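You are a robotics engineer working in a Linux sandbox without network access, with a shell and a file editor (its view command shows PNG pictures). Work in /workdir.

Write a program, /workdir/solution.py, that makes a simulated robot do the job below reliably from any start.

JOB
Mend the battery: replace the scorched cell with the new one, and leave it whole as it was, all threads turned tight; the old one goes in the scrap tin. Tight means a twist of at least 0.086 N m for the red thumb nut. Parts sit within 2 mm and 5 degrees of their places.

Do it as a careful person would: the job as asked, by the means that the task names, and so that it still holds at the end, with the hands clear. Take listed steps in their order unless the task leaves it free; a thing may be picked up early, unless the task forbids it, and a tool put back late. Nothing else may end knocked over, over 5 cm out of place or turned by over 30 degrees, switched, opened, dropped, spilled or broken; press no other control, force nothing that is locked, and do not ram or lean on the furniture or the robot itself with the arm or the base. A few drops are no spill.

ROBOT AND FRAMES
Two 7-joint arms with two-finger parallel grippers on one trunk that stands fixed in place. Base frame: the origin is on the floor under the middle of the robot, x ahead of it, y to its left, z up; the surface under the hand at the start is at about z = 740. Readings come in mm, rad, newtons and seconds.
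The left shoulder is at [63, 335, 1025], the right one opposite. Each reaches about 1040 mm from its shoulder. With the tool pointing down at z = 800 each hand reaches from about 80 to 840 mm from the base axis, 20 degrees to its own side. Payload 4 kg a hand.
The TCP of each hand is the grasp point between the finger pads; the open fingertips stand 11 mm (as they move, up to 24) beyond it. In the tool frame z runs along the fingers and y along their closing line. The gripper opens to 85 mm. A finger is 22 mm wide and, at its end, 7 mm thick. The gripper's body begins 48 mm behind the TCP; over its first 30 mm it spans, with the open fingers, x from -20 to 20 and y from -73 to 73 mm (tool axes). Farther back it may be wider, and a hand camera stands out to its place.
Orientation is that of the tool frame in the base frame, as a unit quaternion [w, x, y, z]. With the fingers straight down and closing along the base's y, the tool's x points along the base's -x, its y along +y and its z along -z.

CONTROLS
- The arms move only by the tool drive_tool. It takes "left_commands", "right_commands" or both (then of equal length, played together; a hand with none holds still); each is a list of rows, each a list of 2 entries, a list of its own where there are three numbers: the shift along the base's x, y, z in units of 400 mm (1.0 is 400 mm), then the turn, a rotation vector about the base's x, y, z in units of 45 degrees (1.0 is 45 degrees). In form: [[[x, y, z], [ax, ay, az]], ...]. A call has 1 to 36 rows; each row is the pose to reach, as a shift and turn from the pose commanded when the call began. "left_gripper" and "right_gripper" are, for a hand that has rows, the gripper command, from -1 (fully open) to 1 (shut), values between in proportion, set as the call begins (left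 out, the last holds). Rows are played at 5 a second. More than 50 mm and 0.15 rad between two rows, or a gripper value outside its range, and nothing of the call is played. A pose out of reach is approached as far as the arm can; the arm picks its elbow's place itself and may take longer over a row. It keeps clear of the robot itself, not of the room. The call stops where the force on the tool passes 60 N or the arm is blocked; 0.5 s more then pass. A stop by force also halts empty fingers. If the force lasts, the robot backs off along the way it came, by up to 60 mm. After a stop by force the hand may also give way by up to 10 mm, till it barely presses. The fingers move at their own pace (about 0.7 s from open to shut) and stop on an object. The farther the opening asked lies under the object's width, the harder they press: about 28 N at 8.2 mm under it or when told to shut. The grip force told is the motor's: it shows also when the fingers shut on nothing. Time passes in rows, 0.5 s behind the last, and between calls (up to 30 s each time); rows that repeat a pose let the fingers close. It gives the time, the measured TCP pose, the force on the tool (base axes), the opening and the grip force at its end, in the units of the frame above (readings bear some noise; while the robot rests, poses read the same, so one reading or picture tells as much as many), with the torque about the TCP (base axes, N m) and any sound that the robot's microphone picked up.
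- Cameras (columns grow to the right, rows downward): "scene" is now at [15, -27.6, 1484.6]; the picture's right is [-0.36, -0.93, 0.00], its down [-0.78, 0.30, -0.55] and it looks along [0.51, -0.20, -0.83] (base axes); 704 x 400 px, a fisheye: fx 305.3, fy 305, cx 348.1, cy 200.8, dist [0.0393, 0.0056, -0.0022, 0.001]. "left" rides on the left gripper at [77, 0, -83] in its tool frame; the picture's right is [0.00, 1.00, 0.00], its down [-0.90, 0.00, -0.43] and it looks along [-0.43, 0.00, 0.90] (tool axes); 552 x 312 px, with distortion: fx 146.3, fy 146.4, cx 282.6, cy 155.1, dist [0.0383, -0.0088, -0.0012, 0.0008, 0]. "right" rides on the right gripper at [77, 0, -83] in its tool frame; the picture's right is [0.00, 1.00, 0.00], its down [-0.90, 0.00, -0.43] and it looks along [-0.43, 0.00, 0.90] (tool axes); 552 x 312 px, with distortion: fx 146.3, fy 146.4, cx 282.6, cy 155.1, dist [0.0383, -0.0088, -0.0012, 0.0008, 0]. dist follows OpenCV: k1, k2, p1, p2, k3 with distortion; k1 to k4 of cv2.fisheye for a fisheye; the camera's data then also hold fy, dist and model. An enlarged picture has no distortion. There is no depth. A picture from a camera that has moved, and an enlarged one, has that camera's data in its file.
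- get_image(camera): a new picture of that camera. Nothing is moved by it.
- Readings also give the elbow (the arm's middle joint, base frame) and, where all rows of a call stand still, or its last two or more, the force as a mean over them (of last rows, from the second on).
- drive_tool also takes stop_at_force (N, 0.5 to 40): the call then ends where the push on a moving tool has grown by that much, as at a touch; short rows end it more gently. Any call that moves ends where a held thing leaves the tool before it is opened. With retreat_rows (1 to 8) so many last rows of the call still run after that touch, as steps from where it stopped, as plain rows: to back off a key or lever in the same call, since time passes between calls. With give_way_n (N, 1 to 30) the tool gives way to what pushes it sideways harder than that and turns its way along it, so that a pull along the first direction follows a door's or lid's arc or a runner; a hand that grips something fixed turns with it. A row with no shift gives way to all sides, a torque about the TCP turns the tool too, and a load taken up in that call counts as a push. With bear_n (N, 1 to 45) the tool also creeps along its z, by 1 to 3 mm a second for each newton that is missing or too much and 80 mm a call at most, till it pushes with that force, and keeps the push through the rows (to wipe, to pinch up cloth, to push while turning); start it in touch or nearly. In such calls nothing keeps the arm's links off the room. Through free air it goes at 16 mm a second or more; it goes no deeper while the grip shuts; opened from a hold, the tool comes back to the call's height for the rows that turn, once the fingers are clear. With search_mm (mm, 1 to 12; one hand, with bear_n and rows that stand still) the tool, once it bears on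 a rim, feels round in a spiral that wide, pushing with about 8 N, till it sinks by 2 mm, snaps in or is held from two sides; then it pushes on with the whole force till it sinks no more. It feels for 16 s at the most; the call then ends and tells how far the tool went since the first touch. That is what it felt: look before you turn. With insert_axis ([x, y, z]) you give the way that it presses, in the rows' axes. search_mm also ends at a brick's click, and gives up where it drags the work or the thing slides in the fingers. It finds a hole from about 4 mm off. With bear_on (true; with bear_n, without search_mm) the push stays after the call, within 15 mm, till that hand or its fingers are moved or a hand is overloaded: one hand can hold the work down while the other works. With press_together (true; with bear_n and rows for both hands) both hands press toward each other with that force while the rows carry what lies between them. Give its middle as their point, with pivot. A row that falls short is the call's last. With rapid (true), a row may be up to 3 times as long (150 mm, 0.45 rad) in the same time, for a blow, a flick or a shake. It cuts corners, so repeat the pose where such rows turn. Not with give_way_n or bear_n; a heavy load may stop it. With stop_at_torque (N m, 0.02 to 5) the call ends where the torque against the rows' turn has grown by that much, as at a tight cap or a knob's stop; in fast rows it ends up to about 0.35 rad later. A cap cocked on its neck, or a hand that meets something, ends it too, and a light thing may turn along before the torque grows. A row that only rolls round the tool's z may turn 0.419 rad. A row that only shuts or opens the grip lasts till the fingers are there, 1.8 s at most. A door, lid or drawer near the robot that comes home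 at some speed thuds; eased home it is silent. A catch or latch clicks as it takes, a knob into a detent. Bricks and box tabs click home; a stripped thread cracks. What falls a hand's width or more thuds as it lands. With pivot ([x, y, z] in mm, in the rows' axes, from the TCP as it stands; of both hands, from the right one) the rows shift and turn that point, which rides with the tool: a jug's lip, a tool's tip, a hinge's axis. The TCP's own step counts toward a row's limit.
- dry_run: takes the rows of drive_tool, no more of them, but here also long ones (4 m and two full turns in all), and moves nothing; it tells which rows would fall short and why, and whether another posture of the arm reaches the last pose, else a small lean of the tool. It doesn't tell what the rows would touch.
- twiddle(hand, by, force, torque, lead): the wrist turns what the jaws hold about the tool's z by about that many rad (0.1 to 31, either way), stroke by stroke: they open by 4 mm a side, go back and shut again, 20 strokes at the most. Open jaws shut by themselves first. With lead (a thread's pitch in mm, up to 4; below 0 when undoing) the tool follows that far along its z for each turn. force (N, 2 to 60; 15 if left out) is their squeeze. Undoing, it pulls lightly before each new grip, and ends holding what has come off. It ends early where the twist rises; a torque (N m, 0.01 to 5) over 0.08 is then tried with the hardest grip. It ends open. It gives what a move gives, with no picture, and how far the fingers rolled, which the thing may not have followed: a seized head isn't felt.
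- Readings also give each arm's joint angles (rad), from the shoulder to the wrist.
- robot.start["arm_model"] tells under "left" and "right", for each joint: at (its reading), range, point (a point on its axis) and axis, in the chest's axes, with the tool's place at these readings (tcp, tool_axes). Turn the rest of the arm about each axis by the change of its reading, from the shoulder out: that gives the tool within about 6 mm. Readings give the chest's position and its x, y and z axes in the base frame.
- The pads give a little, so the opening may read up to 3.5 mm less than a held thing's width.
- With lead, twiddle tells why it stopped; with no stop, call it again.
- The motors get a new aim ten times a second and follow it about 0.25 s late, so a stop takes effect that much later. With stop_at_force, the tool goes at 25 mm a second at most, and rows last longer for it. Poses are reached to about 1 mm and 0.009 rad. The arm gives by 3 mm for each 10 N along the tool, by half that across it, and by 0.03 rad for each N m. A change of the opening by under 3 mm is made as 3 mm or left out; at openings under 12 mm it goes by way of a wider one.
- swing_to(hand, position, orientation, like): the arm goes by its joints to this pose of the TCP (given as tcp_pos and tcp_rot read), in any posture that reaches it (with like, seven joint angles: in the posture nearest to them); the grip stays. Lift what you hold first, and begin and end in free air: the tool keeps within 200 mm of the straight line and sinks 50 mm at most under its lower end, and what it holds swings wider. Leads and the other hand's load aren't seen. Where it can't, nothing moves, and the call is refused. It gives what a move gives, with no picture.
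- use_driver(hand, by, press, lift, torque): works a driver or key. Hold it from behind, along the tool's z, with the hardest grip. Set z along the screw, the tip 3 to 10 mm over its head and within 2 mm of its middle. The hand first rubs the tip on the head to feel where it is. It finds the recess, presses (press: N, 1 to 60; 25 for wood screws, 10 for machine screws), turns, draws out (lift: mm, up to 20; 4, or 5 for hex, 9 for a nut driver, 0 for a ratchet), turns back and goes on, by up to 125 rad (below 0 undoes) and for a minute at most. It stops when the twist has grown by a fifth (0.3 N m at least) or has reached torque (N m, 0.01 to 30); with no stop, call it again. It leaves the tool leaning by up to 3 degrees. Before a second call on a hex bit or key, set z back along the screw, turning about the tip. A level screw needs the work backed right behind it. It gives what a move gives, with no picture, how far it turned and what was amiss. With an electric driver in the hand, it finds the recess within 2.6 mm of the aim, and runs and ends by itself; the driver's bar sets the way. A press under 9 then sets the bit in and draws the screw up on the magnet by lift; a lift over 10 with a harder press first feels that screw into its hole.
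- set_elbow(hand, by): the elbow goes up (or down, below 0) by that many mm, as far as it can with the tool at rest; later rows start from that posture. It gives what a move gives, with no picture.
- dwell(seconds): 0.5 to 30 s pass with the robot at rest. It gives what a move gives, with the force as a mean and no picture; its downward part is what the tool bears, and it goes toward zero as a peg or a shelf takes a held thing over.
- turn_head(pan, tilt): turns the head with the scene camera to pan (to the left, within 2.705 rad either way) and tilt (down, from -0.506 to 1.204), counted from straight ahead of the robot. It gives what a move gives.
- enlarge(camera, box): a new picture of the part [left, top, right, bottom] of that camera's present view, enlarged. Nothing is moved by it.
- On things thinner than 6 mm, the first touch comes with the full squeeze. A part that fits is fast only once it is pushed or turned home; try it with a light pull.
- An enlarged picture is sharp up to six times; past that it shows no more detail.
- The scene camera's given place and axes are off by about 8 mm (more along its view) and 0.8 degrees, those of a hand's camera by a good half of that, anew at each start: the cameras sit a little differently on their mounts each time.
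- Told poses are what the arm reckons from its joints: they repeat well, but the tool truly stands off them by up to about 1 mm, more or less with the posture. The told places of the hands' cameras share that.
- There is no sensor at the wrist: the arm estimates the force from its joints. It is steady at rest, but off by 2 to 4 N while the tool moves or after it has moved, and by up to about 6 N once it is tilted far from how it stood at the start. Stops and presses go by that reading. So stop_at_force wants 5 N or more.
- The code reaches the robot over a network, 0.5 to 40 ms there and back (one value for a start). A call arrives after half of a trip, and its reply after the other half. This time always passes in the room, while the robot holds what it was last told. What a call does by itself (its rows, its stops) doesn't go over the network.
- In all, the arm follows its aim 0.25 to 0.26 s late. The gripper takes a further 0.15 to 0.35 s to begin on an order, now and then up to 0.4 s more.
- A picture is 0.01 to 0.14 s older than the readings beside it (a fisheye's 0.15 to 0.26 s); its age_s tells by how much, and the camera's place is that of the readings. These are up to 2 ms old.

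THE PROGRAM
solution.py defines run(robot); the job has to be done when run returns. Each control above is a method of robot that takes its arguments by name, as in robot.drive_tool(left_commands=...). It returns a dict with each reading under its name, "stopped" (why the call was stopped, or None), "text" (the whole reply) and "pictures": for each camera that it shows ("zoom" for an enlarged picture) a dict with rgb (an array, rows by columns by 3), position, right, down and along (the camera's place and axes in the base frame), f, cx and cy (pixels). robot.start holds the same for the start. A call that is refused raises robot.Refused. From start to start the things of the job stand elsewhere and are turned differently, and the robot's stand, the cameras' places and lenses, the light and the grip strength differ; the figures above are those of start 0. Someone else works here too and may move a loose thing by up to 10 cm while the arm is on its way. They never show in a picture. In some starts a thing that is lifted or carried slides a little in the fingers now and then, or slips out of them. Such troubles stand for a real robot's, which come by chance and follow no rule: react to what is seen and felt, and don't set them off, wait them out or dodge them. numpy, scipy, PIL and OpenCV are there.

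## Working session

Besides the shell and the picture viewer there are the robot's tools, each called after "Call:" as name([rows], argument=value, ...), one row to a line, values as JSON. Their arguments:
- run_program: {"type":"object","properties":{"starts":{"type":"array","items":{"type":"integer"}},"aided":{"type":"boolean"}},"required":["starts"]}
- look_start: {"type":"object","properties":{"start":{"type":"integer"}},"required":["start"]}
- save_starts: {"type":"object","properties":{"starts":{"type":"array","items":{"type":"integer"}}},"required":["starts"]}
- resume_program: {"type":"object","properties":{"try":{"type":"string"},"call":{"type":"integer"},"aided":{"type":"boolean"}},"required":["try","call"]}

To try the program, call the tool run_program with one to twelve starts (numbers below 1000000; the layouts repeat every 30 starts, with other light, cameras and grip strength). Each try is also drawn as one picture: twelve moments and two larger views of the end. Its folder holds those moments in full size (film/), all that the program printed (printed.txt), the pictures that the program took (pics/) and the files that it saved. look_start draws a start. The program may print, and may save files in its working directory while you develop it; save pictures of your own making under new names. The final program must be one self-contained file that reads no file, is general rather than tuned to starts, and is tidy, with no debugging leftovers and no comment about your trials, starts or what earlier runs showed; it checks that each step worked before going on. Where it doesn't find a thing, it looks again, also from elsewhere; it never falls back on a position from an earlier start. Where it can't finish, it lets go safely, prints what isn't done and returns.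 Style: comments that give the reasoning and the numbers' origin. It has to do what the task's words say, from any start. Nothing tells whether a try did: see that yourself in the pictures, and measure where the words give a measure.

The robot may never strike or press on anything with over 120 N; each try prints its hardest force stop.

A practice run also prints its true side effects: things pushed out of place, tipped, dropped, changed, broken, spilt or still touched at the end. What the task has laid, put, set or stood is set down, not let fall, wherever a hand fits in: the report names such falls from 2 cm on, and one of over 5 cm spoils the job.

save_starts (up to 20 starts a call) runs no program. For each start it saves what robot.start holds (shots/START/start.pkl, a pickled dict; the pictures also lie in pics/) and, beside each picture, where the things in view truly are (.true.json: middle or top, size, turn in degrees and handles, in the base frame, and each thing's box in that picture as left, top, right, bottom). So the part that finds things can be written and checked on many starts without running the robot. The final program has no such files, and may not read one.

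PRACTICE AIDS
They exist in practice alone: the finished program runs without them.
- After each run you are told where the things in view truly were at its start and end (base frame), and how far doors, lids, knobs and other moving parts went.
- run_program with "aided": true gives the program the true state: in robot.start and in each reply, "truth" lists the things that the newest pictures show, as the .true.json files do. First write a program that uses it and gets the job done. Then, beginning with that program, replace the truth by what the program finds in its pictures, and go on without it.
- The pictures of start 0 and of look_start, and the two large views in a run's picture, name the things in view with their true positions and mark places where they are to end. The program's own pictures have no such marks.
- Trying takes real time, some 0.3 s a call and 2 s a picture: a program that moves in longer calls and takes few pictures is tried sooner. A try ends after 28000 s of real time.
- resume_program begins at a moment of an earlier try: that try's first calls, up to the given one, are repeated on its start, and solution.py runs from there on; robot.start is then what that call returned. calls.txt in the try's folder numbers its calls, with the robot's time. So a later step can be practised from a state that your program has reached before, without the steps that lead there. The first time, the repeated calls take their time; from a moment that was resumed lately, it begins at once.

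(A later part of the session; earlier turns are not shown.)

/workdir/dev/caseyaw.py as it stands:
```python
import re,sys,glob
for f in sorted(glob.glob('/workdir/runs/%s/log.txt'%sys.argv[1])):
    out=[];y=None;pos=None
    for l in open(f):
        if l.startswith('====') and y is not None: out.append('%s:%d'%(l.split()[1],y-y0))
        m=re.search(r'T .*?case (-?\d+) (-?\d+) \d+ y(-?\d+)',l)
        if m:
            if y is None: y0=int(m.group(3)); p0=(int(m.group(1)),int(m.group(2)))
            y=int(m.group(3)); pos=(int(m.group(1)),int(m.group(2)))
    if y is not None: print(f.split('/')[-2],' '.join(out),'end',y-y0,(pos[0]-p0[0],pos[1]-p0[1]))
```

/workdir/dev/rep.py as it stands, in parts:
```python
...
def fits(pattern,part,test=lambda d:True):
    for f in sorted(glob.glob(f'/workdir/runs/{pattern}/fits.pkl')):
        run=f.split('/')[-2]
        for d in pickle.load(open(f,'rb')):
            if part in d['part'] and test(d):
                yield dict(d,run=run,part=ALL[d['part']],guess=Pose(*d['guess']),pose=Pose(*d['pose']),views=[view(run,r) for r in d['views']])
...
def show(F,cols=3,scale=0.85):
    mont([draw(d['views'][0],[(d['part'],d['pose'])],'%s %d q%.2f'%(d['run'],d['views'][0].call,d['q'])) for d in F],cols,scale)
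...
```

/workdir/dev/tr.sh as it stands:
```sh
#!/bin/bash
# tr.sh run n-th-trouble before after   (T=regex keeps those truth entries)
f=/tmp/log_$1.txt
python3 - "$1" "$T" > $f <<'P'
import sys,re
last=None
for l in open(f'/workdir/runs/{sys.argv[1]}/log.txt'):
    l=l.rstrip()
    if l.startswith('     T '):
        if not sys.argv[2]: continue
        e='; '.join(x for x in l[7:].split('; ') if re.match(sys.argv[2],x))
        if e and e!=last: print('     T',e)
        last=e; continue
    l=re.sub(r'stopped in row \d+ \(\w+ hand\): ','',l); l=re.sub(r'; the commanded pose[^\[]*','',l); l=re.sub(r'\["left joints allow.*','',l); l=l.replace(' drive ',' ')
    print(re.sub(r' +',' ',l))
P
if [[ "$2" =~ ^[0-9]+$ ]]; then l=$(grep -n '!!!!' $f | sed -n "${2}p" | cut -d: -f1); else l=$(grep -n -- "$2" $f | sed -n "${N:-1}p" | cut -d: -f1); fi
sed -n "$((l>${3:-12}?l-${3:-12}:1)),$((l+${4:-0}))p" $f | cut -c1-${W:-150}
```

Call:
run_program(starts=[120,130,131,132,133,134,135,136,137,138], aided=true)

```text
start 120: the program ran to its end; ended at 1120 s after 552 calls; force stops 0; side effects: none; picture: runs/034_start120/film.png
truly, at the start (base frame, mm): battery case middle [400.0, -468.0, 772.0], turned -85.0 degrees; battery case lid middle [400.0, -468.0, 797.0], turned -85.0 degrees; cell middle [535.0, -355.0, 759.0], turned 88.0 degrees; red thumb nut middle [395.0, -406.0, 793.0], turned -85.0 degrees; red thumb nut middle [406.0, -530.0, 793.0], turned -85.0 degrees; scrap tin top [516.0, -570.0, 754.0], turned -133.0 degrees; label middle [525.0, -190.0, 816.0], turned -90.0 degrees; label feeder middle [586.0, -190.0, 777.0], turned -90.0 degrees; mailer right back ear middle [512.0, -60.0, 741.0], turned to 0.0 degrees (shut 90.0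, open 0.0); mailer right lid wing middle [600.0, -50.0, 741.0], turned to 0.0 degrees (shut 90.0, open 0.0); green kit board middle [464.0, -460.0, 748.0], turned -98.0 degrees; mailer right outer wall middle [425.0, -70.0, 741.0], turned to -0.0 degrees (shut 90.0, open 0.0); mailer right wall top middle [425.0, -105.0, 741.0], turned to 0.0 degrees (shut 90.0, open 0.0); mailer back wall middle [513.0, 50.0, 741.0], turned to -0.0 degrees (shut 90.0, open 0.0); mailer right inner wall middle [425.0, -139.0, 741.0], turned to 0.0 degrees (shut 90.0, open 0.0); mailer lid middle [599.0, 50.0, 741.0], turned to -0.0 degrees (shut 90.0, open 0.0)
truly, at the end (base frame, mm): battery case middle [394.0, -473.0, 772.0], turned -85.0 degrees; battery case lid middle [394.0, -473.0, 797.0], turned -85.0 degrees; cell middle [394.0, -473.0, 765.0], turned -85.0 degrees; red thumb nut middle [389.0, -411.0, 793.0], turned -169.0 degrees; red thumb nut middle [400.0, -535.0, 793.0], turned 145.0 degrees; scorched cell middle [514.0, -572.0, 763.0], turned 137.0 degrees; scrap tin top [516.0, -569.0, 754.0], turned -133.0 degrees; green kit board middle [464.0, -460.0, 748.0], turned -98.0 degrees; scrap tin middle [516.0, -569.0, 761.0], turned -133.0 degrees; mailer front wall middle [337.0, 50.0, 741.0], turned to 0.0 degrees (shut 90.0, open 0.0); mailer middle [425.0, 50.0, 741.0], turned -90.0 degrees; mailer left front ear middle [338.0, 160.0, 741.0], turned to -0.0 degrees (shut 90.0, open 0.0); mailer left outer wall middle [425.0, 170.0, 741.0], turned to -0.0 degrees (shut 90.0, open 0.0); mailer left wall top middle [425.0, 205.0, 741.0], turned to 0.0 degrees (shut 90.0, open 0.0); label middle [525.0, -190.0, 816.0], turned -90.0 degrees; mailer back wall middle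 [513.0, 50.0, 741.0], turned to -0.0 degrees (shut 90.0, open 0.0)
truly, parts that move: mailer right back ear turns from 90 (shut) to 0 (open) degrees: 0 at the start, 0 to 0 on the way, 0 at the end; mailer right lid wing turns from 90 (shut) to 0 (open) degrees: 0 at the start, 0 to 0 on the way, 0 at the end; mailer right outer wall turns from 90 (shut) to 0 (open) degrees: -0 at the start, -0 to -0 on the way, -0 at the end; mailer right wall top turns from 90 (shut) to 0 (open) degrees: 0 at the start, 0 to 0 on the way, 0 at the end; mailer back wall turns from 90 (shut) to 0 (open) degrees: -0 at the start, -0 to -0 on the way, -0 at the end; mailer right inner wall turns from 90 (shut) to 0 (open) degrees: 0 at the start, 0 to 0 on the way, 0 at the end; mailer lid turns from 90 (shut) to 0 (open) degrees: -0 at the start, -0 to -0 on the way, -0 at the end; mailer front wall turns from 90 (shut) to 0 (open) degrees: 0 at the start, 0 to 0 on the way, 0 at the end
The battery is mended.

start 130: the program ran to its end; ended at 1147 s after 566 calls; force stops 0; side effects: none; picture: runs/034_start130/film.png
truly, at the start (base frame, mm): battery case middle [438.0, -497.0, 772.0], turned -66.0 degrees; battery case lid middle [438.0, -497.0, 797.0], turned -66.0 degrees; cell middle [539.0, -329.0, 759.0], turned 67.0 degrees; red thumb nut middle [413.0, -441.0, 793.0], turned -66.0 degrees; red thumb nut middle [464.0, -554.0, 793.0], turned -66.0 degrees; scrap tin top [598.0, -447.0, 754.0], turned -10.0 degrees; label middle [525.0, -190.0, 816.0], turned -90.0 degrees; mailer right back ear middle [512.0, -60.0, 741.0], turned to 0.0 degrees (shut 90.0, open 0.0); label feeder middle [586.0, -190.0, 777.0], turned -90.0 degrees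; mailer right lid wing middle [600.0, -50.0, 741.0], turned to 0.0 degrees (shut 90.0, open 0.0); green kit board middle [498.0, -468.0, 748.0], turned -92.0 degrees; mailer back wall middle [513.0, 50.0, 741.0], turned to -0.0 degrees (shut 90.0, open 0.0); mailer lid middle [599.0, 50.0, 741.0], turned to -0.0 degrees (shut 90.0, open 0.0); mailer right outer wall middle [425.0, -70.0, 741.0], turned to -0.0 degrees (shut 90.0, open 0.0); mailer right wall top middle [425.0, -105.0, 741.0], turned to 0.0 degrees (shut 90.0, open 0.0); mailer right inner wall middle [425.0, -139.0, 741.0], turned to 0.0 degrees (shut 90.0, open 0.0)
truly, at the end (base frame, mm): battery case middle [427.0, -491.0, 772.0], turned -65.0 degrees; battery case lid middle [428.0, -491.0, 797.0], turned -65.0 degrees; cell middle [427.0, -491.0, 765.0], turned -65.0 degrees; red thumb nut middle [401.0, -434.0, 793.0], turned 163.0 degrees; red thumb nut middle [453.0, -547.0, 793.0], turned -125.0 degrees; scorched cell middle [598.0, -446.0, 763.0], turned -99.0 degrees; scrap tin top [598.0, -447.0, 754.0], turned -10.0 degrees; green kit board middle [498.0, -468.0, 748.0], turned -92.0 degrees; scrap tin middle [598.0, -447.0, 761.0], turned -10.0 degrees; mailer front wall middle [337.0, 50.0, 741.0], turned to 0.0 degrees (shut 90.0, open 0.0); mailer left front ear middle [338.0, 160.0, 741.0], turned to -0.0 degrees (shut 90.0, open 0.0); mailer middle [425.0, 50.0, 741.0], turned -90.0 degrees; mailer left outer wall middle [425.0, 170.0, 741.0], turned to -0.0 degrees (shut 90.0, open 0.0); mailer left wall top middle [425.0, 205.0, 741.0], turned to 0.0 degrees (shut 90.0, open 0.0); label middle [525.0, -190.0, 816.0], turned -90.0 degrees; mailer back wall middle [513.0,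 50.0, 741.0], turned to -0.0 degrees (shut 90.0, open 0.0)
truly, parts that move: mailer right back ear turns from 90 (shut) to 0 (open) degrees: 0 at the start, 0 to 0 on the way, 0 at the end; mailer right lid wing turns from 90 (shut) to 0 (open) degrees: 0 at the start, 0 to 0 on the way, 0 at the end; mailer back wall turns from 90 (shut) to 0 (open) degrees: -0 at the start, -0 to -0 on the way, -0 at the end; mailer lid turns from 90 (shut) to 0 (open) degrees: -0 at the start, -0 to -0 on the way, -0 at the end; mailer right outer wall turns from 90 (shut) to 0 (open) degrees: -0 at the start, -0 to -0 on the way, -0 at the end; mailer right wall top turns from 90 (shut) to 0 (open) degrees: 0 at the start, 0 to 0 on the way, 0 at the end; mailer right inner wall turns from 90 (shut) to 0 (open) degrees: 0 at the start, 0 to 0 on the way, 0 at the end; mailer front wall turns from 90 (shut) to 0 (open) degrees: 0 at the start, 0 to 0 on the way, 0 at the end
screw on the right nut: the right nut is no longer where it was seen
The battery is mended.

start 131: the program ran to its end; ended at 1118 s after 551 calls; force stops 0; side effects: none; picture: runs/034_start131/film.png
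truly, at the start (base frame, mm): battery case middle [435.0, -574.0, 772.0], turned -79.0 degrees; battery case lid middle [435.0, -574.0, 797.0], turned -79.0 degrees; cell middle [462.0, -439.0, 759.0], turned 126.0 degrees; red thumb nut middle [423.0, -513.0, 793.0], turned -79.0 degrees; red thumb nut middle [447.0, -635.0, 793.0], turned -79.0 degrees; scrap tin top [562.0, -603.0, 754.0], turned -174.0 degrees; label middle [525.0, -240.0, 816.0], turned -90.0 degrees; scrap tin middle [562.0, -603.0, 761.0], turned -174.0 degrees; green kit board middle [472.0, -519.0, 748.0], turned -95.0 degrees; mailer right back ear middle [512.0, -110.0, 741.0], turned to 0.0 degrees (shut 90.0, open 0.0); mailer right lid wing middle [600.0, -100.0, 741.0], turned to 0.0 degrees (shut 90.0, open 0.0); mailer back wall middle [513.0, 0.0, 741.0], turned to -0.0 degrees (shut 90.0, open 0.0); mailer lid middle [599.0, 0.0, 741.0], turned to -0.0 degrees (shut 90.0, open 0.0); label feeder middle [586.0, -240.0, 777.0], turned -90.0 degrees; mailer right outer wall middle [425.0, -120.0, 741.0], turned to -0.0 degrees (shut 90.0, open 0.0); mailer middle [425.0, 0.0, 741.0], turned -90.0 degrees
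truly, at the end (base frame, mm): battery case middle [427.0, -570.0, 772.0], turned -80.0 degrees; battery case lid middle [427.0, -569.0, 797.0], turned -80.0 degrees; cell middle [427.0, -570.0, 765.0], turned -80.0 degrees; red thumb nut middle [417.0, -509.0, 793.0], turned 151.0 degrees; red thumb nut middle [438.0, -631.0, 793.0], turned 168.0 degrees; scorched cell middle [562.0, -618.0, 763.0], turned 96.0 degrees; scrap tin top [562.0, -602.0, 754.0], turned -174.0 degrees; green kit board middle [472.0, -519.0, 748.0], turned -95.0 degrees; scrap tin middle [562.0, -602.0, 761.0], turned -174.0 degrees; mailer left front ear middle [338.0, 110.0, 741.0], turned to -0.0 degrees (shut 90.0, open 0.0); mailer left outer wall middle [425.0, 120.0, 741.0], turned to -0.0 degrees (shut 90.0, open 0.0); mailer left wall top middle [425.0, 155.0, 741.0], turned to 0.0 degrees (shut 90.0, open 0.0); mailer left inner wall middle [425.0, 189.0, 741.0], turned to 0.0 degrees (shut 90.0, open 0.0); mailer front wall middle [337.0, 0.0, 741.0], turned to 0.0 degrees (shut 90.0, open 0.0); mailer middle [425.0, 0.0, 741.0], turned -90.0 degrees; mailer left back ear middle [512.0, 110.0, 741.0], turned to 0.0 degrees (shut 90.0, open 0.0)
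truly, parts that move: mailer right back ear turns from 90 (shut) to 0 (open) degrees: 0 at the start, 0 to 0 on the way, 0 at the end; mailer right lid wing turns from 90 (shut) to 0 (open) degrees: 0 at the start, 0 to 0 on the way, 0 at the end; mailer back wall turns from 90 (shut) to 0 (open) degrees: -0 at the start, -0 to -0 on the way, -0 at the end; mailer lid turns from 90 (shut) to 0 (open) degrees: -0 at the start, -0 to -0 on the way, -0 at the end; mailer right outer wall turns from 90 (shut) to 0 (open) degrees: -0 at the start, -0 to -0 on the way, -0 at the end; mailer right wall top turns from 90 (shut) to 0 (open) degrees: 0 at the start, 0 to 0 on the way, 0 at the end; mailer left front ear turns from 90 (shut) to 0 (open) degrees: -0 at the start, -0 to -0 on the way, -0 at the end; mailer left outer wall turns from 90 (shut) to 0 (open) degrees: -0 at the start, -0 to -0 on the way, -0 at the end
The battery is mended.

start 132: the program ran to its end; ended at 1163 s after 575 calls; force stops 0; side effects: none; picture: runs/034_start132/film.png
truly, at the start (base frame, mm): battery case middle [437.0, -553.0, 772.0], turned -105.0 degrees; battery case lid middle [437.0, -553.0, 797.0], turned -105.0 degrees; cell middle [590.0, -439.0, 759.0], turned -3.0 degrees; red thumb nut middle [453.0, -493.0, 793.0], turned -105.0 degrees; red thumb nut middle [421.0, -613.0, 793.0], turned -105.0 degrees; scrap tin top [448.0, -397.0, 754.0], turned -76.0 degrees; green kit board middle [470.0, -532.0, 748.0], turned -80.0 degrees; mailer front wall middle [337.0, 0.0, 741.0], turned to 0.0 degrees (shut 90.0, open 0.0); mailer middle [425.0, 0.0, 741.0], turned -90.0 degrees; mailer right front ear middle [338.0, -110.0, 741.0],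 turned to -0.0 degrees (shut 90.0, open 0.0); mailer right outer wall middle [425.0, -120.0, 741.0], turned to -0.0 degrees (shut 90.0, open 0.0); scrap tin middle [448.0, -397.0, 761.0], turned -76.0 degrees; mailer right wall top middle [425.0, -155.0, 741.0], turned to 0.0 degrees (shut 90.0, open 0.0); mailer back wall middle [513.0, 0.0, 741.0], turned to -0.0 degrees (shut 90.0, open 0.0); mailer left front ear middle [338.0, 110.0, 741.0], turned to -0.0 degrees (shut 90.0, open 0.0); mailer right back ear middle [512.0, -110.0, 741.0], turned to 0.0 degrees (shut 90.0, open 0.0)
truly, at the end (base frame, mm): battery case middle [430.0, -557.0, 772.0], turned -104.0 degrees; battery case lid middle [430.0, -557.0, 797.0], turned -104.0 degrees; cell middle [430.0, -557.0, 765.0], turned -104.0 degrees; red thumb nut middle [445.0, -496.0, 793.0], turned 163.0 degrees; red thumb nut middle [415.0, -617.0, 793.0], turned 169.0 degrees; scorched cell middle [445.0, -398.0, 763.0], turned -165.0 degrees; scrap tin top [444.0, -398.0, 754.0], turned -75.0 degrees; green kit board middle [470.0, -532.0, 748.0], turned -80.0 degrees; scrap tin middle [444.0, -398.0, 761.0], turned -75.0 degrees; mailer left front ear middle [338.0, 110.0, 741.0], turned to -0.0 degrees (shut 90.0, open 0.0); mailer left outer wall middle [425.0, 120.0, 741.0], turned to -0.0 degrees (shut 90.0, open 0.0); mailer left wall top middle [425.0, 155.0, 741.0], turned to 0.0 degrees (shut 90.0, open 0.0); mailer left inner wall middle [425.0, 189.0, 741.0], turned to 0.0 degrees (shut 90.0, open 0.0); mailer front wall middle [337.0, 0.0, 741.0], turned to 0.0 degrees (shut 90.0, open 0.0); mailer middle [425.0, 0.0, 741.0], turned -90.0 degrees; mailer left back ear middle [512.0, 110.0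, 741.0], turned to 0.0 degrees (shut 90.0, open 0.0)
truly, parts that move: mailer front wall turns from 90 (shut) to 0 (open) degrees: 0 at the start, 0 to 0 on the way, 0 at the end; mailer right front ear turns from 90 (shut) to 0 (open) degrees: -0 at the start, -0 to -0 on the way, -0 at the end; mailer right outer wall turns from 90 (shut) to 0 (open) degrees: -0 at the start, -0 to -0 on the way, -0 at the end; mailer right wall top turns from 90 (shut) to 0 (open) degrees: 0 at the start, 0 to 0 on the way, 0 at the end; mailer back wall turns from 90 (shut) to 0 (open) degrees: -0 at the start, -0 to -0 on the way, -0 at the end; mailer left front ear turns from 90 (shut) to 0 (open) degrees: -0 at the start, -0 to -0 on the way, -0 at the end; mailer right back ear turns from 90 (shut) to 0 (open) degrees: 0 at the start, 0 to 0 on the way, 0 at the end; mailer left outer wall turns from 90 (shut) to 0 (open) degrees: -0 at the start, -0 to -0 on the way, -0 at the end
The battery is mended.

start 133: the program ran to its end; ended at 720 s after 440 calls; force stops 0; side effects: none; picture: runs/034_start133/film.png
truly, at the start (base frame, mm): battery case middle [395.0, -475.0, 772.0], turned -53.0 degrees; battery case lid middle [395.0, -475.0, 797.0], turned -53.0 degrees; cell middle [481.0, -320.0, 759.0], turned -162.0 degrees; red thumb nut middle [358.0, -425.0, 793.0], turned -53.0 degrees; red thumb nut middle [432.0, -525.0, 793.0], turned -53.0 degrees; scrap tin top [549.0, -430.0, 754.0], turned 37.0 degrees; label middle [475.0, -140.0, 816.0], turned -90.0 degrees; label feeder middle [536.0, -140.0, 777.0], turned -90.0 degrees; mailer right lid wing middle [550.0, 0.0, 741.0], turned to 0.0 degrees (shut 90.0, open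 0.0); mailer right back ear middle [462.0, -10.0, 741.0], turned to 0.0 degrees (shut 90.0, open 0.0); green kit board middle [443.0, -437.0, 748.0], turned -89.0 degrees; mailer lid middle [549.0, 100.0, 741.0], turned to -0.0 degrees (shut 90.0, open 0.0); mailer back wall middle [463.0, 100.0, 741.0], turned to -0.0 degrees (shut 90.0, open 0.0); mailer leaflet middle [786.0, 100.0, 873.0], turned -90.0 degrees; mailer tuck flap middle [632.0, 100.0, 741.0], turned to -0.0 degrees (shut 90.0, open 0.0); scrap tin middle [549.0, -430.0, 761.0], turned 37.0 degrees
truly, at the end (base frame, mm): battery case middle [400.0, -471.0, 772.0], turned -54.0 degrees; battery case lid middle [400.0, -472.0, 797.0], turned -54.0 degrees; cell middle [400.0, -472.0, 765.0], turned -54.0 degrees; red thumb nut middle [510.0, -382.0, 756.0], turned 65.0 degrees; red thumb nut middle [337.0, -529.0, 756.0], turned 60.0 degrees; scorched cell middle [550.0, -429.0, 763.0], turned -53.0 degrees; scrap tin top [550.0, -430.0, 754.0], turned 37.0 degrees; green kit board middle [443.0, -437.0, 748.0], turned -89.0 degrees; scrap tin middle [550.0, -430.0, 761.0], turned 37.0 degrees; mailer middle [375.0, 100.0, 741.0], turned -90.0 degrees; mailer front wall middle [287.0, 100.0, 741.0], turned to 0.0 degrees (shut 90.0, open 0.0); mailer back wall middle [463.0, 100.0, 741.0], turned to -0.0 degrees (shut 90.0, open 0.0); mailer right outer wall middle [375.0, -20.0, 741.0], turned to -0.0 degrees (shut 90.0, open 0.0); mailer left outer wall middle [375.0, 220.0, 741.0], turned to -0.0 degrees (shut 90.0, open 0.0); mailer right front ear middle [288.0, -10.0, 741.0], turned to -0.0 degrees (shut 90.0, open 0.0); mailer right back ear middle [462.0, -10.0, 741.0], turned to 0.0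 degrees (shut 90.0, open 0.0)
truly, parts that move: mailer right lid wing turns from 90 (shut) to 0 (open) degrees: 0 at the start, 0 to 0 on the way, 0 at the end; mailer right back ear turns from 90 (shut) to 0 (open) degrees: 0 at the start, 0 to 0 on the way, 0 at the end; mailer lid turns from 90 (shut) to 0 (open) degrees: -0 at the start, -0 to -0 on the way, -0 at the end; mailer back wall turns from 90 (shut) to 0 (open) degrees: -0 at the start, -0 to -0 on the way, -0 at the end; mailer tuck flap turns from 90 (shut) to 0 (open) degrees: -0 at the start, -0 to -0 on the way, -0 at the end; mailer front wall turns from 90 (shut) to 0 (open) degrees: 0 at the start, 0 to 0 on the way, 0 at the end; mailer left outer wall turns from 90 (shut) to 0 (open) degrees: -0 at the start, -0 to -0 on the way, -0 at the end; mailer right outer wall turns from 90 (shut) to 0 (open) degrees: -0 at the start, -0 to -0 on the way, -0 at the end
screw on the left nut: something is in the fingers' way
screw on the left nut: something is in the fingers' way
screw on the left nut: something is in the fingers' way
screw on the left nut: something is in the fingers' way
screw on the left nut: something is in the fingers' way
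Not done: screw on the left nut; screw on the right nut; take the hands clear

start 134: the program ran to its end; ended at 1154 s after 560 calls; force stops 0; side effects: none; picture: runs/034_start134/film.png
truly, at the start (base frame, mm): battery case middle [443.0, -512.0, 772.0], turned -72.0 degrees; battery case lid middle [443.0, -512.0, 797.0], turned -72.0 degrees; cell middle [488.0, -325.0, 759.0], turned 8.0 degrees; red thumb nut middle [424.0, -453.0, 793.0], turned -72.0 degrees; red thumb nut middle [463.0, -571.0, 793.0], turned -72.0 degrees; scrap tin top [583.0, -484.0, 754.0], turned -175.0 degrees; scrap tin middle [583.0, -484.0, 761.0], turned -175.0 degrees; green kit board middle [505.0, -479.0, 748.0], turned -88.0 degrees; label middle [525.0, -190.0, 816.0], turned -90.0 degrees; mailer right back ear middle [512.0, -60.0, 741.0], turned to 0.0 degrees (shut 90.0, open 0.0); label feeder middle [586.0, -190.0, 777.0], turned -90.0 degrees; mailer right lid wing middle [600.0, -50.0, 741.0], turned to 0.0 degrees (shut 90.0, open 0.0); mailer back wall middle [513.0, 50.0, 741.0], turned to -0.0 degrees (shut 90.0, open 0.0); mailer lid middle [599.0, 50.0, 741.0], turned to -0.0 degrees (shut 90.0, open 0.0); mailer right outer wall middle [425.0, -70.0, 741.0], turned to -0.0 degrees (shut 90.0, open 0.0); battery leaflet middle [808.0, -431.0, 873.0], turned -86.0 degrees
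truly, at the end (base frame, mm): battery case middle [443.0, -524.0, 772.0], turned -75.0 degrees; battery case lid middle [443.0, -525.0, 797.0], turned -75.0 degrees; cell middle [443.0, -524.0, 765.0], turned -75.0 degrees; red thumb nut middle [427.0, -464.0, 793.0], turned 155.0 degrees; red thumb nut middle [459.0, -584.0, 793.0], turned 177.0 degrees; scorched cell middle [583.0, -484.0, 763.0], turned -84.0 degrees; scrap tin top [583.0, -485.0, 754.0], turned -174.0 degrees; scrap tin middle [583.0, -485.0, 761.0], turned -174.0 degrees; green kit board middle [505.0, -480.0, 748.0], turned -88.0 degrees; mailer front wall middle [337.0, 50.0, 741.0], turned to 0.0 degrees (shut 90.0, open 0.0); mailer left front ear middle [338.0, 160.0, 741.0], turned to -0.0 degrees (shut 90.0, open 0.0); mailer middle [425.0, 50.0, 741.0], turned -90.0 degrees; mailer left outer wall middle [425.0, 170.0, 741.0], turned to -0.0 degrees (shut 90.0, open 0.0); mailer left wall top middle [425.0, 205.0, 741.0], turned to 0.0 degrees (shut 90.0, open 0.0); mailer back wall middle [513.0, 50.0, 741.0], turned to -0.0 degrees (shut 90.0, open 0.0); mailer left inner wall middle [425.0, 239.0, 741.0], turned to 0.0 degrees (shut 90.0, open 0.0)
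truly, parts that move: mailer right back ear turns from 90 (shut) to 0 (open) degrees: 0 at the start, 0 to 0 on the way, 0 at the end; mailer right lid wing turns from 90 (shut) to 0 (open) degrees: 0 at the start, 0 to 0 on the way, 0 at the end; mailer back wall turns from 90 (shut) to 0 (open) degrees: -0 at the start, -0 to -0 on the way, -0 at the end; mailer lid turns from 90 (shut) to 0 (open) degrees: -0 at the start, -0 to -0 on the way, -0 at the end; mailer right outer wall turns from 90 (shut) to 0 (open) degrees: -0 at the start, -0 to -0 on the way, -0 at the end; mailer front wall turns from 90 (shut) to 0 (open) degrees: 0 at the start, 0 to 0 on the way, 0 at the end; mailer left front ear turns from 90 (shut) to 0 (open) degrees: -0 at the start, -0 to -0 on the way, -0 at the end; mailer left outer wall turns from 90 (shut) to 0 (open) degrees: -0 at the start, -0 to -0 on the way, -0 at the end
The battery is mended.

start 135: the program ran to its end; ended at 1130 s after 551 calls; force stops 0; side effects: none; picture: runs/034_start135/film.png
truly, at the start (base frame, mm): battery case middle [383.0, -532.0, 772.0], turned -80.0 degrees; battery case lid middle [383.0, -532.0, 797.0], turned -80.0 degrees; cell middle [514.0, -366.0, 759.0], turned 148.0 degrees; red thumb nut middle [372.0, -471.0, 793.0], turned -80.0 degrees; red thumb nut middle [393.0, -593.0, 793.0], turned -80.0 degrees; scrap tin top [530.0, -506.0, 754.0], turned -154.0 degrees; scrap tin middle [530.0, -506.0, 761.0], turned -154.0 degrees; label middle [525.0, -190.0, 816.0], turned -90.0 degrees; green kit board middle [457.0, -464.0, 748.0], turned -100.0 degrees; mailer right outer wall middle [425.0, -70.0, 741.0], turned to -0.0 degrees (shut 90.0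, open 0.0); mailer right wall top middle [425.0, -105.0, 741.0], turned to 0.0 degrees (shut 90.0, open 0.0); mailer right back ear middle [512.0, -60.0, 741.0], turned to 0.0 degrees (shut 90.0, open 0.0); mailer right inner wall middle [425.0, -139.0, 741.0], turned to 0.0 degrees (shut 90.0, open 0.0); label feeder middle [586.0, -190.0, 777.0], turned -90.0 degrees; mailer right front ear middle [338.0, -60.0, 741.0], turned to -0.0 degrees (shut 90.0, open 0.0); mailer middle [425.0, 50.0, 741.0], turned -90.0 degrees
truly, at the end (base frame, mm): battery case middle [373.0, -519.0, 772.0], turned -91.0 degrees; battery case lid middle [374.0, -519.0, 797.0], turned -91.0 degrees; cell middle [373.0, -519.0, 765.0], turned -91.0 degrees; red thumb nut middle [375.0, -457.0, 793.0], turned 153.0 degrees; red thumb nut middle [372.0, -581.0, 793.0], turned 169.0 degrees; scorched cell middle [529.0, -506.0, 763.0], turned -63.0 degrees; scrap tin top [531.0, -505.0, 754.0], turned -153.0 degrees; green kit board middle [457.0, -464.0, 748.0], turned -100.0 degrees; scrap tin middle [531.0, -505.0, 761.0], turned -153.0 degrees; mailer front wall middle [337.0, 50.0, 741.0], turned to 0.0 degrees (shut 90.0, open 0.0); mailer left front ear middle [338.0, 160.0, 741.0], turned to -0.0 degrees (shut 90.0, open 0.0); mailer middle [425.0, 50.0, 741.0], turned -90.0 degrees; mailer left outer wall middle [425.0, 170.0, 741.0], turned to -0.0 degrees (shut 90.0, open 0.0); mailer left wall top middle [425.0, 205.0, 741.0], turned to 0.0 degrees (shut 90.0, open 0.0); label middle [525.0, -190.0, 816.0], turned -90.0 degrees; mailer back wall middle [513.0, 50.0, 741.0], turned to -0.0 degrees (shut 90.0, open 0.0)
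truly, parts that move: mailer right outer wall turns from 90 (shut) to 0 (open) degrees: -0 at the start, -0 to -0 on the way, -0 at the end; mailer right wall top turns from 90 (shut) to 0 (open) degrees: 0 at the start, 0 to 0 on the way, 0 at the end; mailer right back ear turns from 90 (shut) to 0 (open) degrees: 0 at the start, 0 to 0 on the way, 0 at the end; mailer right inner wall turns from 90 (shut) to 0 (open) degrees: 0 at the start, 0 to 0 on the way, 0 at the end; mailer right front ear turns from 90 (shut) to 0 (open) degrees: -0 at the start, -0 to -0 on the way, -0 at the end; mailer front wall turns from 90 (shut) to 0 (open) degrees: 0 at the start, 0 to 0 on the way, 0 at the end; mailer left front ear turns from 90 (shut) to 0 (open) degrees: -0 at the start, -0 to -0 on the way, -0 at the end; mailer left outer wall turns from 90 (shut) to 0 (open) degrees: -0 at the start, -0 to -0 on the way, -0 at the end
The battery is mended.

start 136: the program ran to its end; ended at 1179 s after 602 calls; force stops 0; side effects: none; picture: runs/034_start136/film.png
truly, at the start (base frame, mm): battery case middle [367.0, -554.0, 772.0], turned -81.0 degrees; battery case lid middle [367.0, -554.0, 797.0], turned -81.0 degrees; cell middle [527.0, -454.0, 759.0], turned 164.0 degrees; red thumb nut middle [358.0, -492.0, 793.0], turned -81.0 degrees; red thumb nut middle [377.0, -615.0, 793.0], turned -81.0 degrees; scrap tin top [509.0, -602.0, 754.0], turned -85.0 degrees; mailer middle [375.0, 0.0, 741.0], turned -90.0 degrees; mailer back wall middle [463.0, 0.0, 741.0], turned to -0.0 degrees (shut 90.0, open 0.0); mailer front wall middle [287.0, 0.0, 741.0], turned to 0.0 degrees (shut 90.0, open 0.0); mailer right outer wall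 middle [375.0, -120.0, 741.0], turned to -0.0 degrees (shut 90.0, open 0.0); mailer right back ear middle [462.0, -110.0, 741.0], turned to 0.0 degrees (shut 90.0, open 0.0); mailer right front ear middle [288.0, -110.0, 741.0], turned to -0.0 degrees (shut 90.0, open 0.0); mailer left outer wall middle [375.0, 120.0, 741.0], turned to -0.0 degrees (shut 90.0, open 0.0); mailer right wall top middle [375.0, -155.0, 741.0], turned to 0.0 degrees (shut 90.0, open 0.0); mailer left back ear middle [462.0, 110.0, 741.0], turned to 0.0 degrees (shut 90.0, open 0.0); mailer left front ear middle [288.0, 110.0, 741.0], turned to -0.0 degrees (shut 90.0, open 0.0)
truly, at the end (base frame, mm): battery case middle [370.0, -571.0, 772.0], turned -79.0 degrees; battery case lid middle [371.0, -571.0, 797.0], turned -79.0 degrees; cell middle [370.0, -571.0, 765.0], turned -78.0 degrees; red thumb nut middle [359.0, -510.0, 793.0], turned 152.0 degrees; red thumb nut middle [382.0, -632.0, 793.0], turned 132.0 degrees; scorched cell middle [512.0, -602.0, 763.0], turned -176.0 degrees; scrap tin top [507.0, -602.0, 754.0], turned -85.0 degrees; green kit board middle [400.0, -512.0, 748.0], turned -85.0 degrees; scrap tin middle [507.0, -602.0, 761.0], turned -85.0 degrees; mailer left outer wall middle [375.0, 120.0, 741.0], turned to -0.0 degrees (shut 90.0, open 0.0); mailer left wall top middle [375.0, 155.0, 741.0], turned to 0.0 degrees (shut 90.0, open 0.0); mailer left back ear middle [462.0, 110.0, 741.0], turned to 0.0 degrees (shut 90.0, open 0.0); mailer left front ear middle [288.0, 110.0, 741.0], turned to -0.0 degrees (shut 90.0, open 0.0); mailer left inner wall middle [375.0, 189.0, 741.0], turned to 0.0 degrees (shut 90.0, open 0.0); mailer middle [375.0, 0.0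, 741.0], turned -90.0 degrees; mailer back wall middle [463.0, 0.0, 741.0], turned to -0.0 degrees (shut 90.0, open 0.0)
truly, parts that move: mailer back wall turns from 90 (shut) to 0 (open) degrees: -0 at the start, -0 to -0 on the way, -0 at the end; mailer front wall turns from 90 (shut) to 0 (open) degrees: 0 at the start, 0 to 0 on the way, 0 at the end; mailer right outer wall turns from 90 (shut) to 0 (open) degrees: -0 at the start, -0 to -0 on the way, -0 at the end; mailer right back ear turns from 90 (shut) to 0 (open) degrees: 0 at the start, 0 to 0 on the way, 0 at the end; mailer right front ear turns from 90 (shut) to 0 (open) degrees: -0 at the start, -0 to -0 on the way, -0 at the end; mailer left outer wall turns from 90 (shut) to 0 (open) degrees: -0 at the start, -0 to -0 on the way, -0 at the end; mailer right wall top turns from 90 (shut) to 0 (open) degrees: 0 at the start, 0 to 0 on the way, 0 at the end; mailer left back ear turns from 90 (shut) to 0 (open) degrees: 0 at the start, 0 to 0 on the way, 0 at the end
The battery is mended.

start 137: the program ran to its end; ended at 1189 s after 598 calls; force stops 0; side effects: none; picture: runs/034_start137/film.png
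truly, at the start (base frame, mm): battery case middle [495.0, -547.0, 772.0], turned -81.0 degrees; battery case lid middle [495.0, -547.0, 797.0], turned -81.0 degrees; cell middle [600.0, -539.0, 759.0], turned 2.0 degrees; red thumb nut middle [486.0, -485.0, 793.0], turned -81.0 degrees; red thumb nut middle [504.0, -608.0, 793.0], turned -81.0 degrees; scrap tin top [482.0, -364.0, 754.0], turned 32.0 degrees; mailer front wall middle [387.0, 0.0, 741.0], turned to 0.0 degrees (shut 90.0, open 0.0); mailer right front ear middle [388.0, -110.0, 741.0], turned to -0.0 degrees (shut 90.0, open 0.0); mailer middle [475.0, 0.0, 741.0], turned -90.0 degrees; mailer right outer wall middle [475.0, -120.0, 741.0], turned to -0.0 degrees (shut 90.0, open 0.0); mailer left front ear middle [388.0, 110.0, 741.0], turned to -0.0 degrees (shut 90.0, open 0.0); mailer right wall top middle [475.0, -155.0, 741.0], turned to 0.0 degrees (shut 90.0, open 0.0); mailer right inner wall middle [475.0, -189.0, 741.0], turned to 0.0 degrees (shut 90.0, open 0.0); mailer left outer wall middle [475.0, 120.0, 741.0], turned to -0.0 degrees (shut 90.0, open 0.0); mailer back wall middle [563.0, 0.0, 741.0], turned to -0.0 degrees (shut 90.0, open 0.0); mailer right back ear middle [562.0, -110.0, 741.0], turned to 0.0 degrees (shut 90.0, open 0.0)
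truly, at the end (base frame, mm): battery case middle [472.0, -537.0, 772.0], turned -96.0 degrees; battery case lid middle [472.0, -537.0, 797.0], turned -96.0 degrees; cell middle [472.0, -537.0, 765.0], turned -96.0 degrees; red thumb nut middle [479.0, -476.0, 793.0], turned 152.0 degrees; red thumb nut middle [465.0, -599.0, 793.0], turned 167.0 degrees; scorched cell middle [480.0, -361.0, 763.0], turned -58.0 degrees; scrap tin top [481.0, -363.0, 754.0], turned 32.0 degrees; green kit board middle [549.0, -499.0, 748.0], turned -89.0 degrees; scrap tin middle [481.0, -363.0, 761.0], turned 32.0 degrees; mailer left front ear middle [388.0, 110.0, 741.0], turned to -0.0 degrees (shut 90.0, open 0.0); label middle [575.0, -240.0, 816.0], turned -90.0 degrees; mailer front wall middle [387.0, 0.0, 741.0], turned to 0.0 degrees (shut 90.0, open 0.0); mailer left outer wall middle [475.0, 120.0, 741.0], turned to -0.0 degrees (shut 90.0, open 0.0); mailer left wall top middle [475.0, 155.0, 741.0], turned to 0.0 degrees (shut 90.0, open 0.0); battery leaflet middle [837.0, -453.0, 873.0], turned -92.0 degrees; mailer left inner wall middle [475.0, 189.0, 741.0], turned to 0.0 degrees (shut 90.0, open 0.0)
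truly, parts that move: mailer front wall turns from 90 (shut) to 0 (open) degrees: 0 at the start, 0 to 0 on the way, 0 at the end; mailer right front ear turns from 90 (shut) to 0 (open) degrees: -0 at the start, -0 to -0 on the way, -0 at the end; mailer right outer wall turns from 90 (shut) to 0 (open) degrees: -0 at the start, -0 to -0 on the way, -0 at the end; mailer left front ear turns from 90 (shut) to 0 (open) degrees: -0 at the start, -0 to -0 on the way, -0 at the end; mailer right wall top turns from 90 (shut) to 0 (open) degrees: 0 at the start, 0 to 0 on the way, 0 at the end; mailer right inner wall turns from 90 (shut) to 0 (open) degrees: 0 at the start, 0 to 0 on the way, 0 at the end; mailer left outer wall turns from 90 (shut) to 0 (open) degrees: -0 at the start, -0 to -0 on the way, -0 at the end; mailer back wall turns from 90 (shut) to 0 (open) degrees: -0 at the start, -0 to -0 on the way, -0 at the end
screw on the left nut: the left nut is no longer where it was seen
screw on the left nut: the left nut is no longer where it was seen
The battery is mended.

start 138: the program ran to its end; ended at 1149 s after 562 calls; force stops 0; side effects: none; picture: runs/034_start138/film.png
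truly, at the start (base frame, mm): battery case middle [454.0, -508.0, 772.0], turned -79.0 degrees; battery case lid middle [454.0, -508.0, 797.0], turned -79.0 degrees; cell middle [654.0, -397.0, 754.0], turned 141.0 degrees; red thumb nut middle [443.0, -447.0, 793.0], turned -79.0 degrees; red thumb nut middle [466.0, -569.0, 793.0], turned -79.0 degrees; scrap tin top [575.0, -586.0, 754.0], turned -93.0 degrees; mailer front wall middle [337.0, 50.0, 741.0], turned to 0.0 degrees (shut 90.0, open 0.0); mailer right front ear middle [338.0, -60.0, 741.0], turned to -0.0 degrees (shut 90.0, open 0.0); mailer middle [425.0, 50.0, 741.0], turned -90.0 degrees; mailer right outer wall middle [425.0, -70.0, 741.0], turned to -0.0 degrees (shut 90.0, open 0.0); green kit board middle [479.0, -482.0, 748.0], turned -93.0 degrees; mailer right wall top middle [425.0, -105.0, 741.0], turned to 0.0 degrees (shut 90.0, open 0.0); scrap tin middle [575.0, -586.0, 761.0], turned -93.0 degrees; mailer right inner wall middle [425.0, -139.0, 741.0], turned to 0.0 degrees (shut 90.0, open 0.0); mailer back wall middle [513.0, 50.0, 741.0], turned to -0.0 degrees (shut 90.0, open 0.0); mailer right back ear middle [512.0, -60.0, 741.0], turned to 0.0 degrees (shut 90.0, open 0.0)
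truly, at the end (base frame, mm): battery case middle [459.0, -499.0, 772.0], turned -79.0 degrees; battery case lid middle [459.0, -499.0, 797.0], turned -79.0 degrees; cell middle [459.0, -499.0, 765.0], turned -79.0 degrees; red thumb nut middle [447.0, -438.0, 793.0], turned -168.0 degrees; red thumb nut middle [470.0, -560.0, 793.0], turned 151.0 degrees; scorched cell middle [576.0, -586.0, 763.0], turned 177.0 degrees; scrap tin top [575.0, -586.0, 754.0], turned -93.0 degrees; green kit board middle [479.0, -482.0, 748.0], turned -93.0 degrees; scrap tin middle [575.0, -586.0, 761.0], turned -93.0 degrees; mailer front wall middle [337.0, 50.0, 741.0], turned to 0.0 degrees (shut 90.0, open 0.0); mailer left front ear middle [338.0, 160.0, 741.0], turned to -0.0 degrees (shut 90.0, open 0.0); mailer middle [425.0, 50.0, 741.0], turned -90.0 degrees; mailer left outer wall middle [425.0, 170.0, 741.0], turned to -0.0 degrees (shut 90.0, open 0.0); mailer left wall top middle [425.0, 205.0, 741.0], turned to 0.0 degrees (shut 90.0, open 0.0); mailer back wall middle [513.0, 50.0, 741.0], turned to -0.0 degrees (shut 90.0, open 0.0); mailer left inner wall middle [425.0, 239.0, 741.0], turned to 0.0 degrees (shut 90.0, open 0.0)
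truly, parts that move: mailer front wall turns from 90 (shut) to 0 (open) degrees: 0 at the start, 0 to 0 on the way, 0 at the end; mailer right front ear turns from 90 (shut) to 0 (open) degrees: -0 at the start, -0 to -0 on the way, -0 at the end; mailer right outer wall turns from 90 (shut) to 0 (open) degrees: -0 at the start, -0 to -0 on the way, -0 at the end; mailer right wall top turns from 90 (shut) to 0 (open) degrees: 0 at the start, 0 to 0 on the way, 0 at the end; mailer right inner wall turns from 90 (shut) to 0 (open) degrees: 0 at the start, 0 to 0 on the way, 0 at the end; mailer back wall turns from 90 (shut) to 0 (open) degrees: -0 at the start, -0 to -0 on the way, -0 at the end; mailer right back ear turns from 90 (shut) to 0 (open) degrees: 0 at the start, 0 to 0 on the way, 0 at the end; mailer left front ear turns from 90 (shut) to 0 (open) degrees: -0 at the start, -0 to -0 on the way, -0 at the end
The battery is mended.
```

```bash
cd /workdir && T='nut' W=170 dev/tr.sh 034_start133 1 14 16; grep -n 'parking' runs/034_start133/log.txt | head -4; for s in 130 137; do grep -B12 '!!!!' runs/034_start$s/log.txt | grep 'fit\|!!!!' | cut -c1-120; done; python3 dev/caseyaw.py '034*13[57]'; grep -h 'fallen' runs/034*/log.txt | awk '{print $2,$(NF-4),$(NF-2),$NF}' | tr '\n' ';'
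```

```text
 fit left nut [393] 458.2 -421.7 750.0 y-113.7 t0.0 d [0. 0. 0.] q0.00
 > survey
 394 653s r 404.3 -337.9 1019.8 y90.0 t0.4 w85.1 F [ 1.5 -1.6 -1.3] j7 -84 ey -311
 396 655s r 403.9 -479.3 1020.2 y89.8 t0.1 w85.1 F [1.2 0.3 0.1] j7 -57 ey -324
 fit board [395, 397] 445.2 -437.1 750.0 y0.8 t0.0 d [0.9 0.5 0. ] q0.79
 398 658s r 512.1 -381.2 855.8 y0.2 t0.4 w40.0 F [ 0.5 -0.8 0.2] j7 -140 ey -218
 399 660s r set_e 512.3 -381.3 856.1 y0.2 t0.3 w40.0 F [ 0.6 0.4 -0.2] j7 -166 ey -329 ['right hand out of reach, approached as far as the arm can: row 1']
 fit left nut [400] 510.9 -382.0 750.0 y180.0 t0.0 d [1.1 0. 0. ] q0.62
 < find 510.9 -382.0 750.0 y180.0 t0.0
 > pick left nut 510.9 -382.0 750.0 y-180.0 t0.0
 401 662s r 510.9 -381.9 856.0 y0.2 t0.3 w34.8 F [ 1. -0.4 0. ] j7 -165 ey -329
 402 665s r 510.8 -382.0 785.1 y-0.2 t0.5 w34.8 F [ 1.3 -0.5 0.9] j7 -159 ey -322 g9.0
 403 667s r 511.3 -382.1 779.0 y-0.2 t0.3 w35.2 F [ 0.2 -0.1 6.6] j7 -159 ey -323 g9.0
 404 668s r 511.3 -382.0 779.1 y-0.2 t0.2 w34.8 F [2.1 0.2 0.7] j7 -159 ey -321
!!!! TROUBLE 404 pick something is in the fingers' way
 405 669s r 511.3 -382.0 779.1 y-0.2 t0.2 w34.8 F [1.9 0.4 0.4] j7 -159 ey -321
 406 670s r 510.3 -381.9 856.3 y-0.1 t0.3 w34.8 F [ 1.3 0.5 -1. ] j7 -161 ey -312
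==== 10 screw on the left nut attempt 1 call 406 t 670.4
 > start_nut left nut
 > find left nut
 407 671s r 511.8 -382.2 856.2 y0.5 t0.3 w40.0 F [ 1.7 0.3 -0.2] j7 -161 ey -313
 fit left nut [408] 511.0 -382.0 750.0 y180.0 t0.0 d [-0.1 -0. 0. ] q0.62
 < find 511.0 -382.0 750.0 y180.0 t0.0
 > pick left nut 511.0 -382.0 750.0 y-180.0 t0.0
 409 672s r 510.2 -382.3 855.6 y-0.2 t0.4 w34.8 F [ 0.6 -1.5 0.4] j7 -161 ey -314
 410 676s r 511.2 -381.3 786.4 y-0.2 t0.2 w34.8 F [1.1 0. 0.5] j7 -159 ey -318 g9.0
 411 678s r 511.7 -382.2 779.3 y0.3 t0.3 w34.8 F [1.3 0. 1.4] j7 -158 ey -321 g9.0 STOP force
 412 679s r 511.7 -382.3 779.0 y0.3 t0.3 w35.2 F [-0.8 0. 8.5] j7 -158 ey -322 g9.0
 413 680s r 511.7 -382.2 779.2 y0.3 t0.3 w35.2 F [0.9 0.1 3.3] j7 -158 ey -321
!!!! TROUBLE 413 pick something is in the fingers' way
 414 681s r 511.7 -382.2 779.2 y0.3 t0.3 w35.2 F [0.7 0.1 3.3] j7 -158 ey -321
76:  > parking left nut
77:  < parking 458.0 -422.0 750.0 y-113.4 t0.0
292:  > parking right nut
293:  < parking 338.0 -530.0 750.0 y-117.0 t0.0
     fit right nut [473] 466.1 -387.1 750.0 y-108.1 t0.0 d [1.3 0.4 0. ] q0.49
     fit right nut [477] 466.1 -387.1 750.0 y-108.1 t0.0 d [0. 0. 0.] q0.00
!!!! TROUBLE 477 pick the right nut is no longer where it was seen
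     fit left nut [426] 479.0 -440.2 750.0 y-81.3 t0.0 d [0.1 0.1 0. ] q0.42
     fit left nut [430] 478.8 -440.2 750.0 y-81.3 t0.0 d [-0.  -0.2  0. ] q0.24
!!!! TROUBLE 430 pick the left nut is no longer where it was seen
     fit left nut [434] 478.9 -440.0 750.0 y-81.3 t0.0 d [-0.2 -0.   0. ] q0.51
     fit left nut [438] 478.7 -440.0 750.0 y-81.3 t0.0 d [ 0.  -0.2  0. ] q0.21
!!!! TROUBLE 438 pick the left nut is no longer where it was seen
034_start135 0:0 1:0 2:0 3:-2 4:-1 5:-1 6:-1 7:-1 8:-1 9:-1 10:-1 11:-10 12:-11 end -11 (-10, 13)
034_start137 0:0 1:0 2:0 3:3 4:-1 5:-1 6:-1 7:-2 8:-1 9:-1 10:-1 10:-1 10:-1 11:-9 12:-15 end -15 (-23, 10)
clamp 775.6 t4.1 q0.95;lid 783.2 t1.0 q0.81;clamp 775.1 t2.8 q1.00;lid 783.3 t0.5 q0.92;clamp 774.3 t3.7 q0.97;lid 783.3 t0.5 q0.79;clamp 774.9 t7.1 q0.98;lid 783.1 t0.2 q0.80;clamp 774.6 t4.4 q1.00;lid 783.2 t0.5 q0.94;clamp 775.1 t5.2 q0.98;lid 783.3 t0.5 q0.94;clamp 775.6 t3.6 q1.00;lid 783.4 t0.3 q0.86;clamp 775.6 t2.0 q0.97;lid 783.8 t1.2 q0.76;clamp 775.2 t5.7 q0.98;lid 783.5 t0.7 q0.72;clamp 776.0 t6.2 q0.96;lid 783.0 t0.5 q0.91;
```

```bash
cd /workdir && cat > dev/t_nut.py <<'EOF'
exec(open('/workdir/dev/rep.py').read())
F=list(fits('034_start137','nut',lambda d:d['views'][0][0] in (426,430)))+list(fits('034_start133','nut',lambda d:d['views'][0][0] in (400,)))+list(fits('034_start130','nut',lambda d:d['views'][0][0] in (473,)))
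show(F,2,0.9)
EOF
python3 dev/t_nut.py
```

```text
(no output)
```

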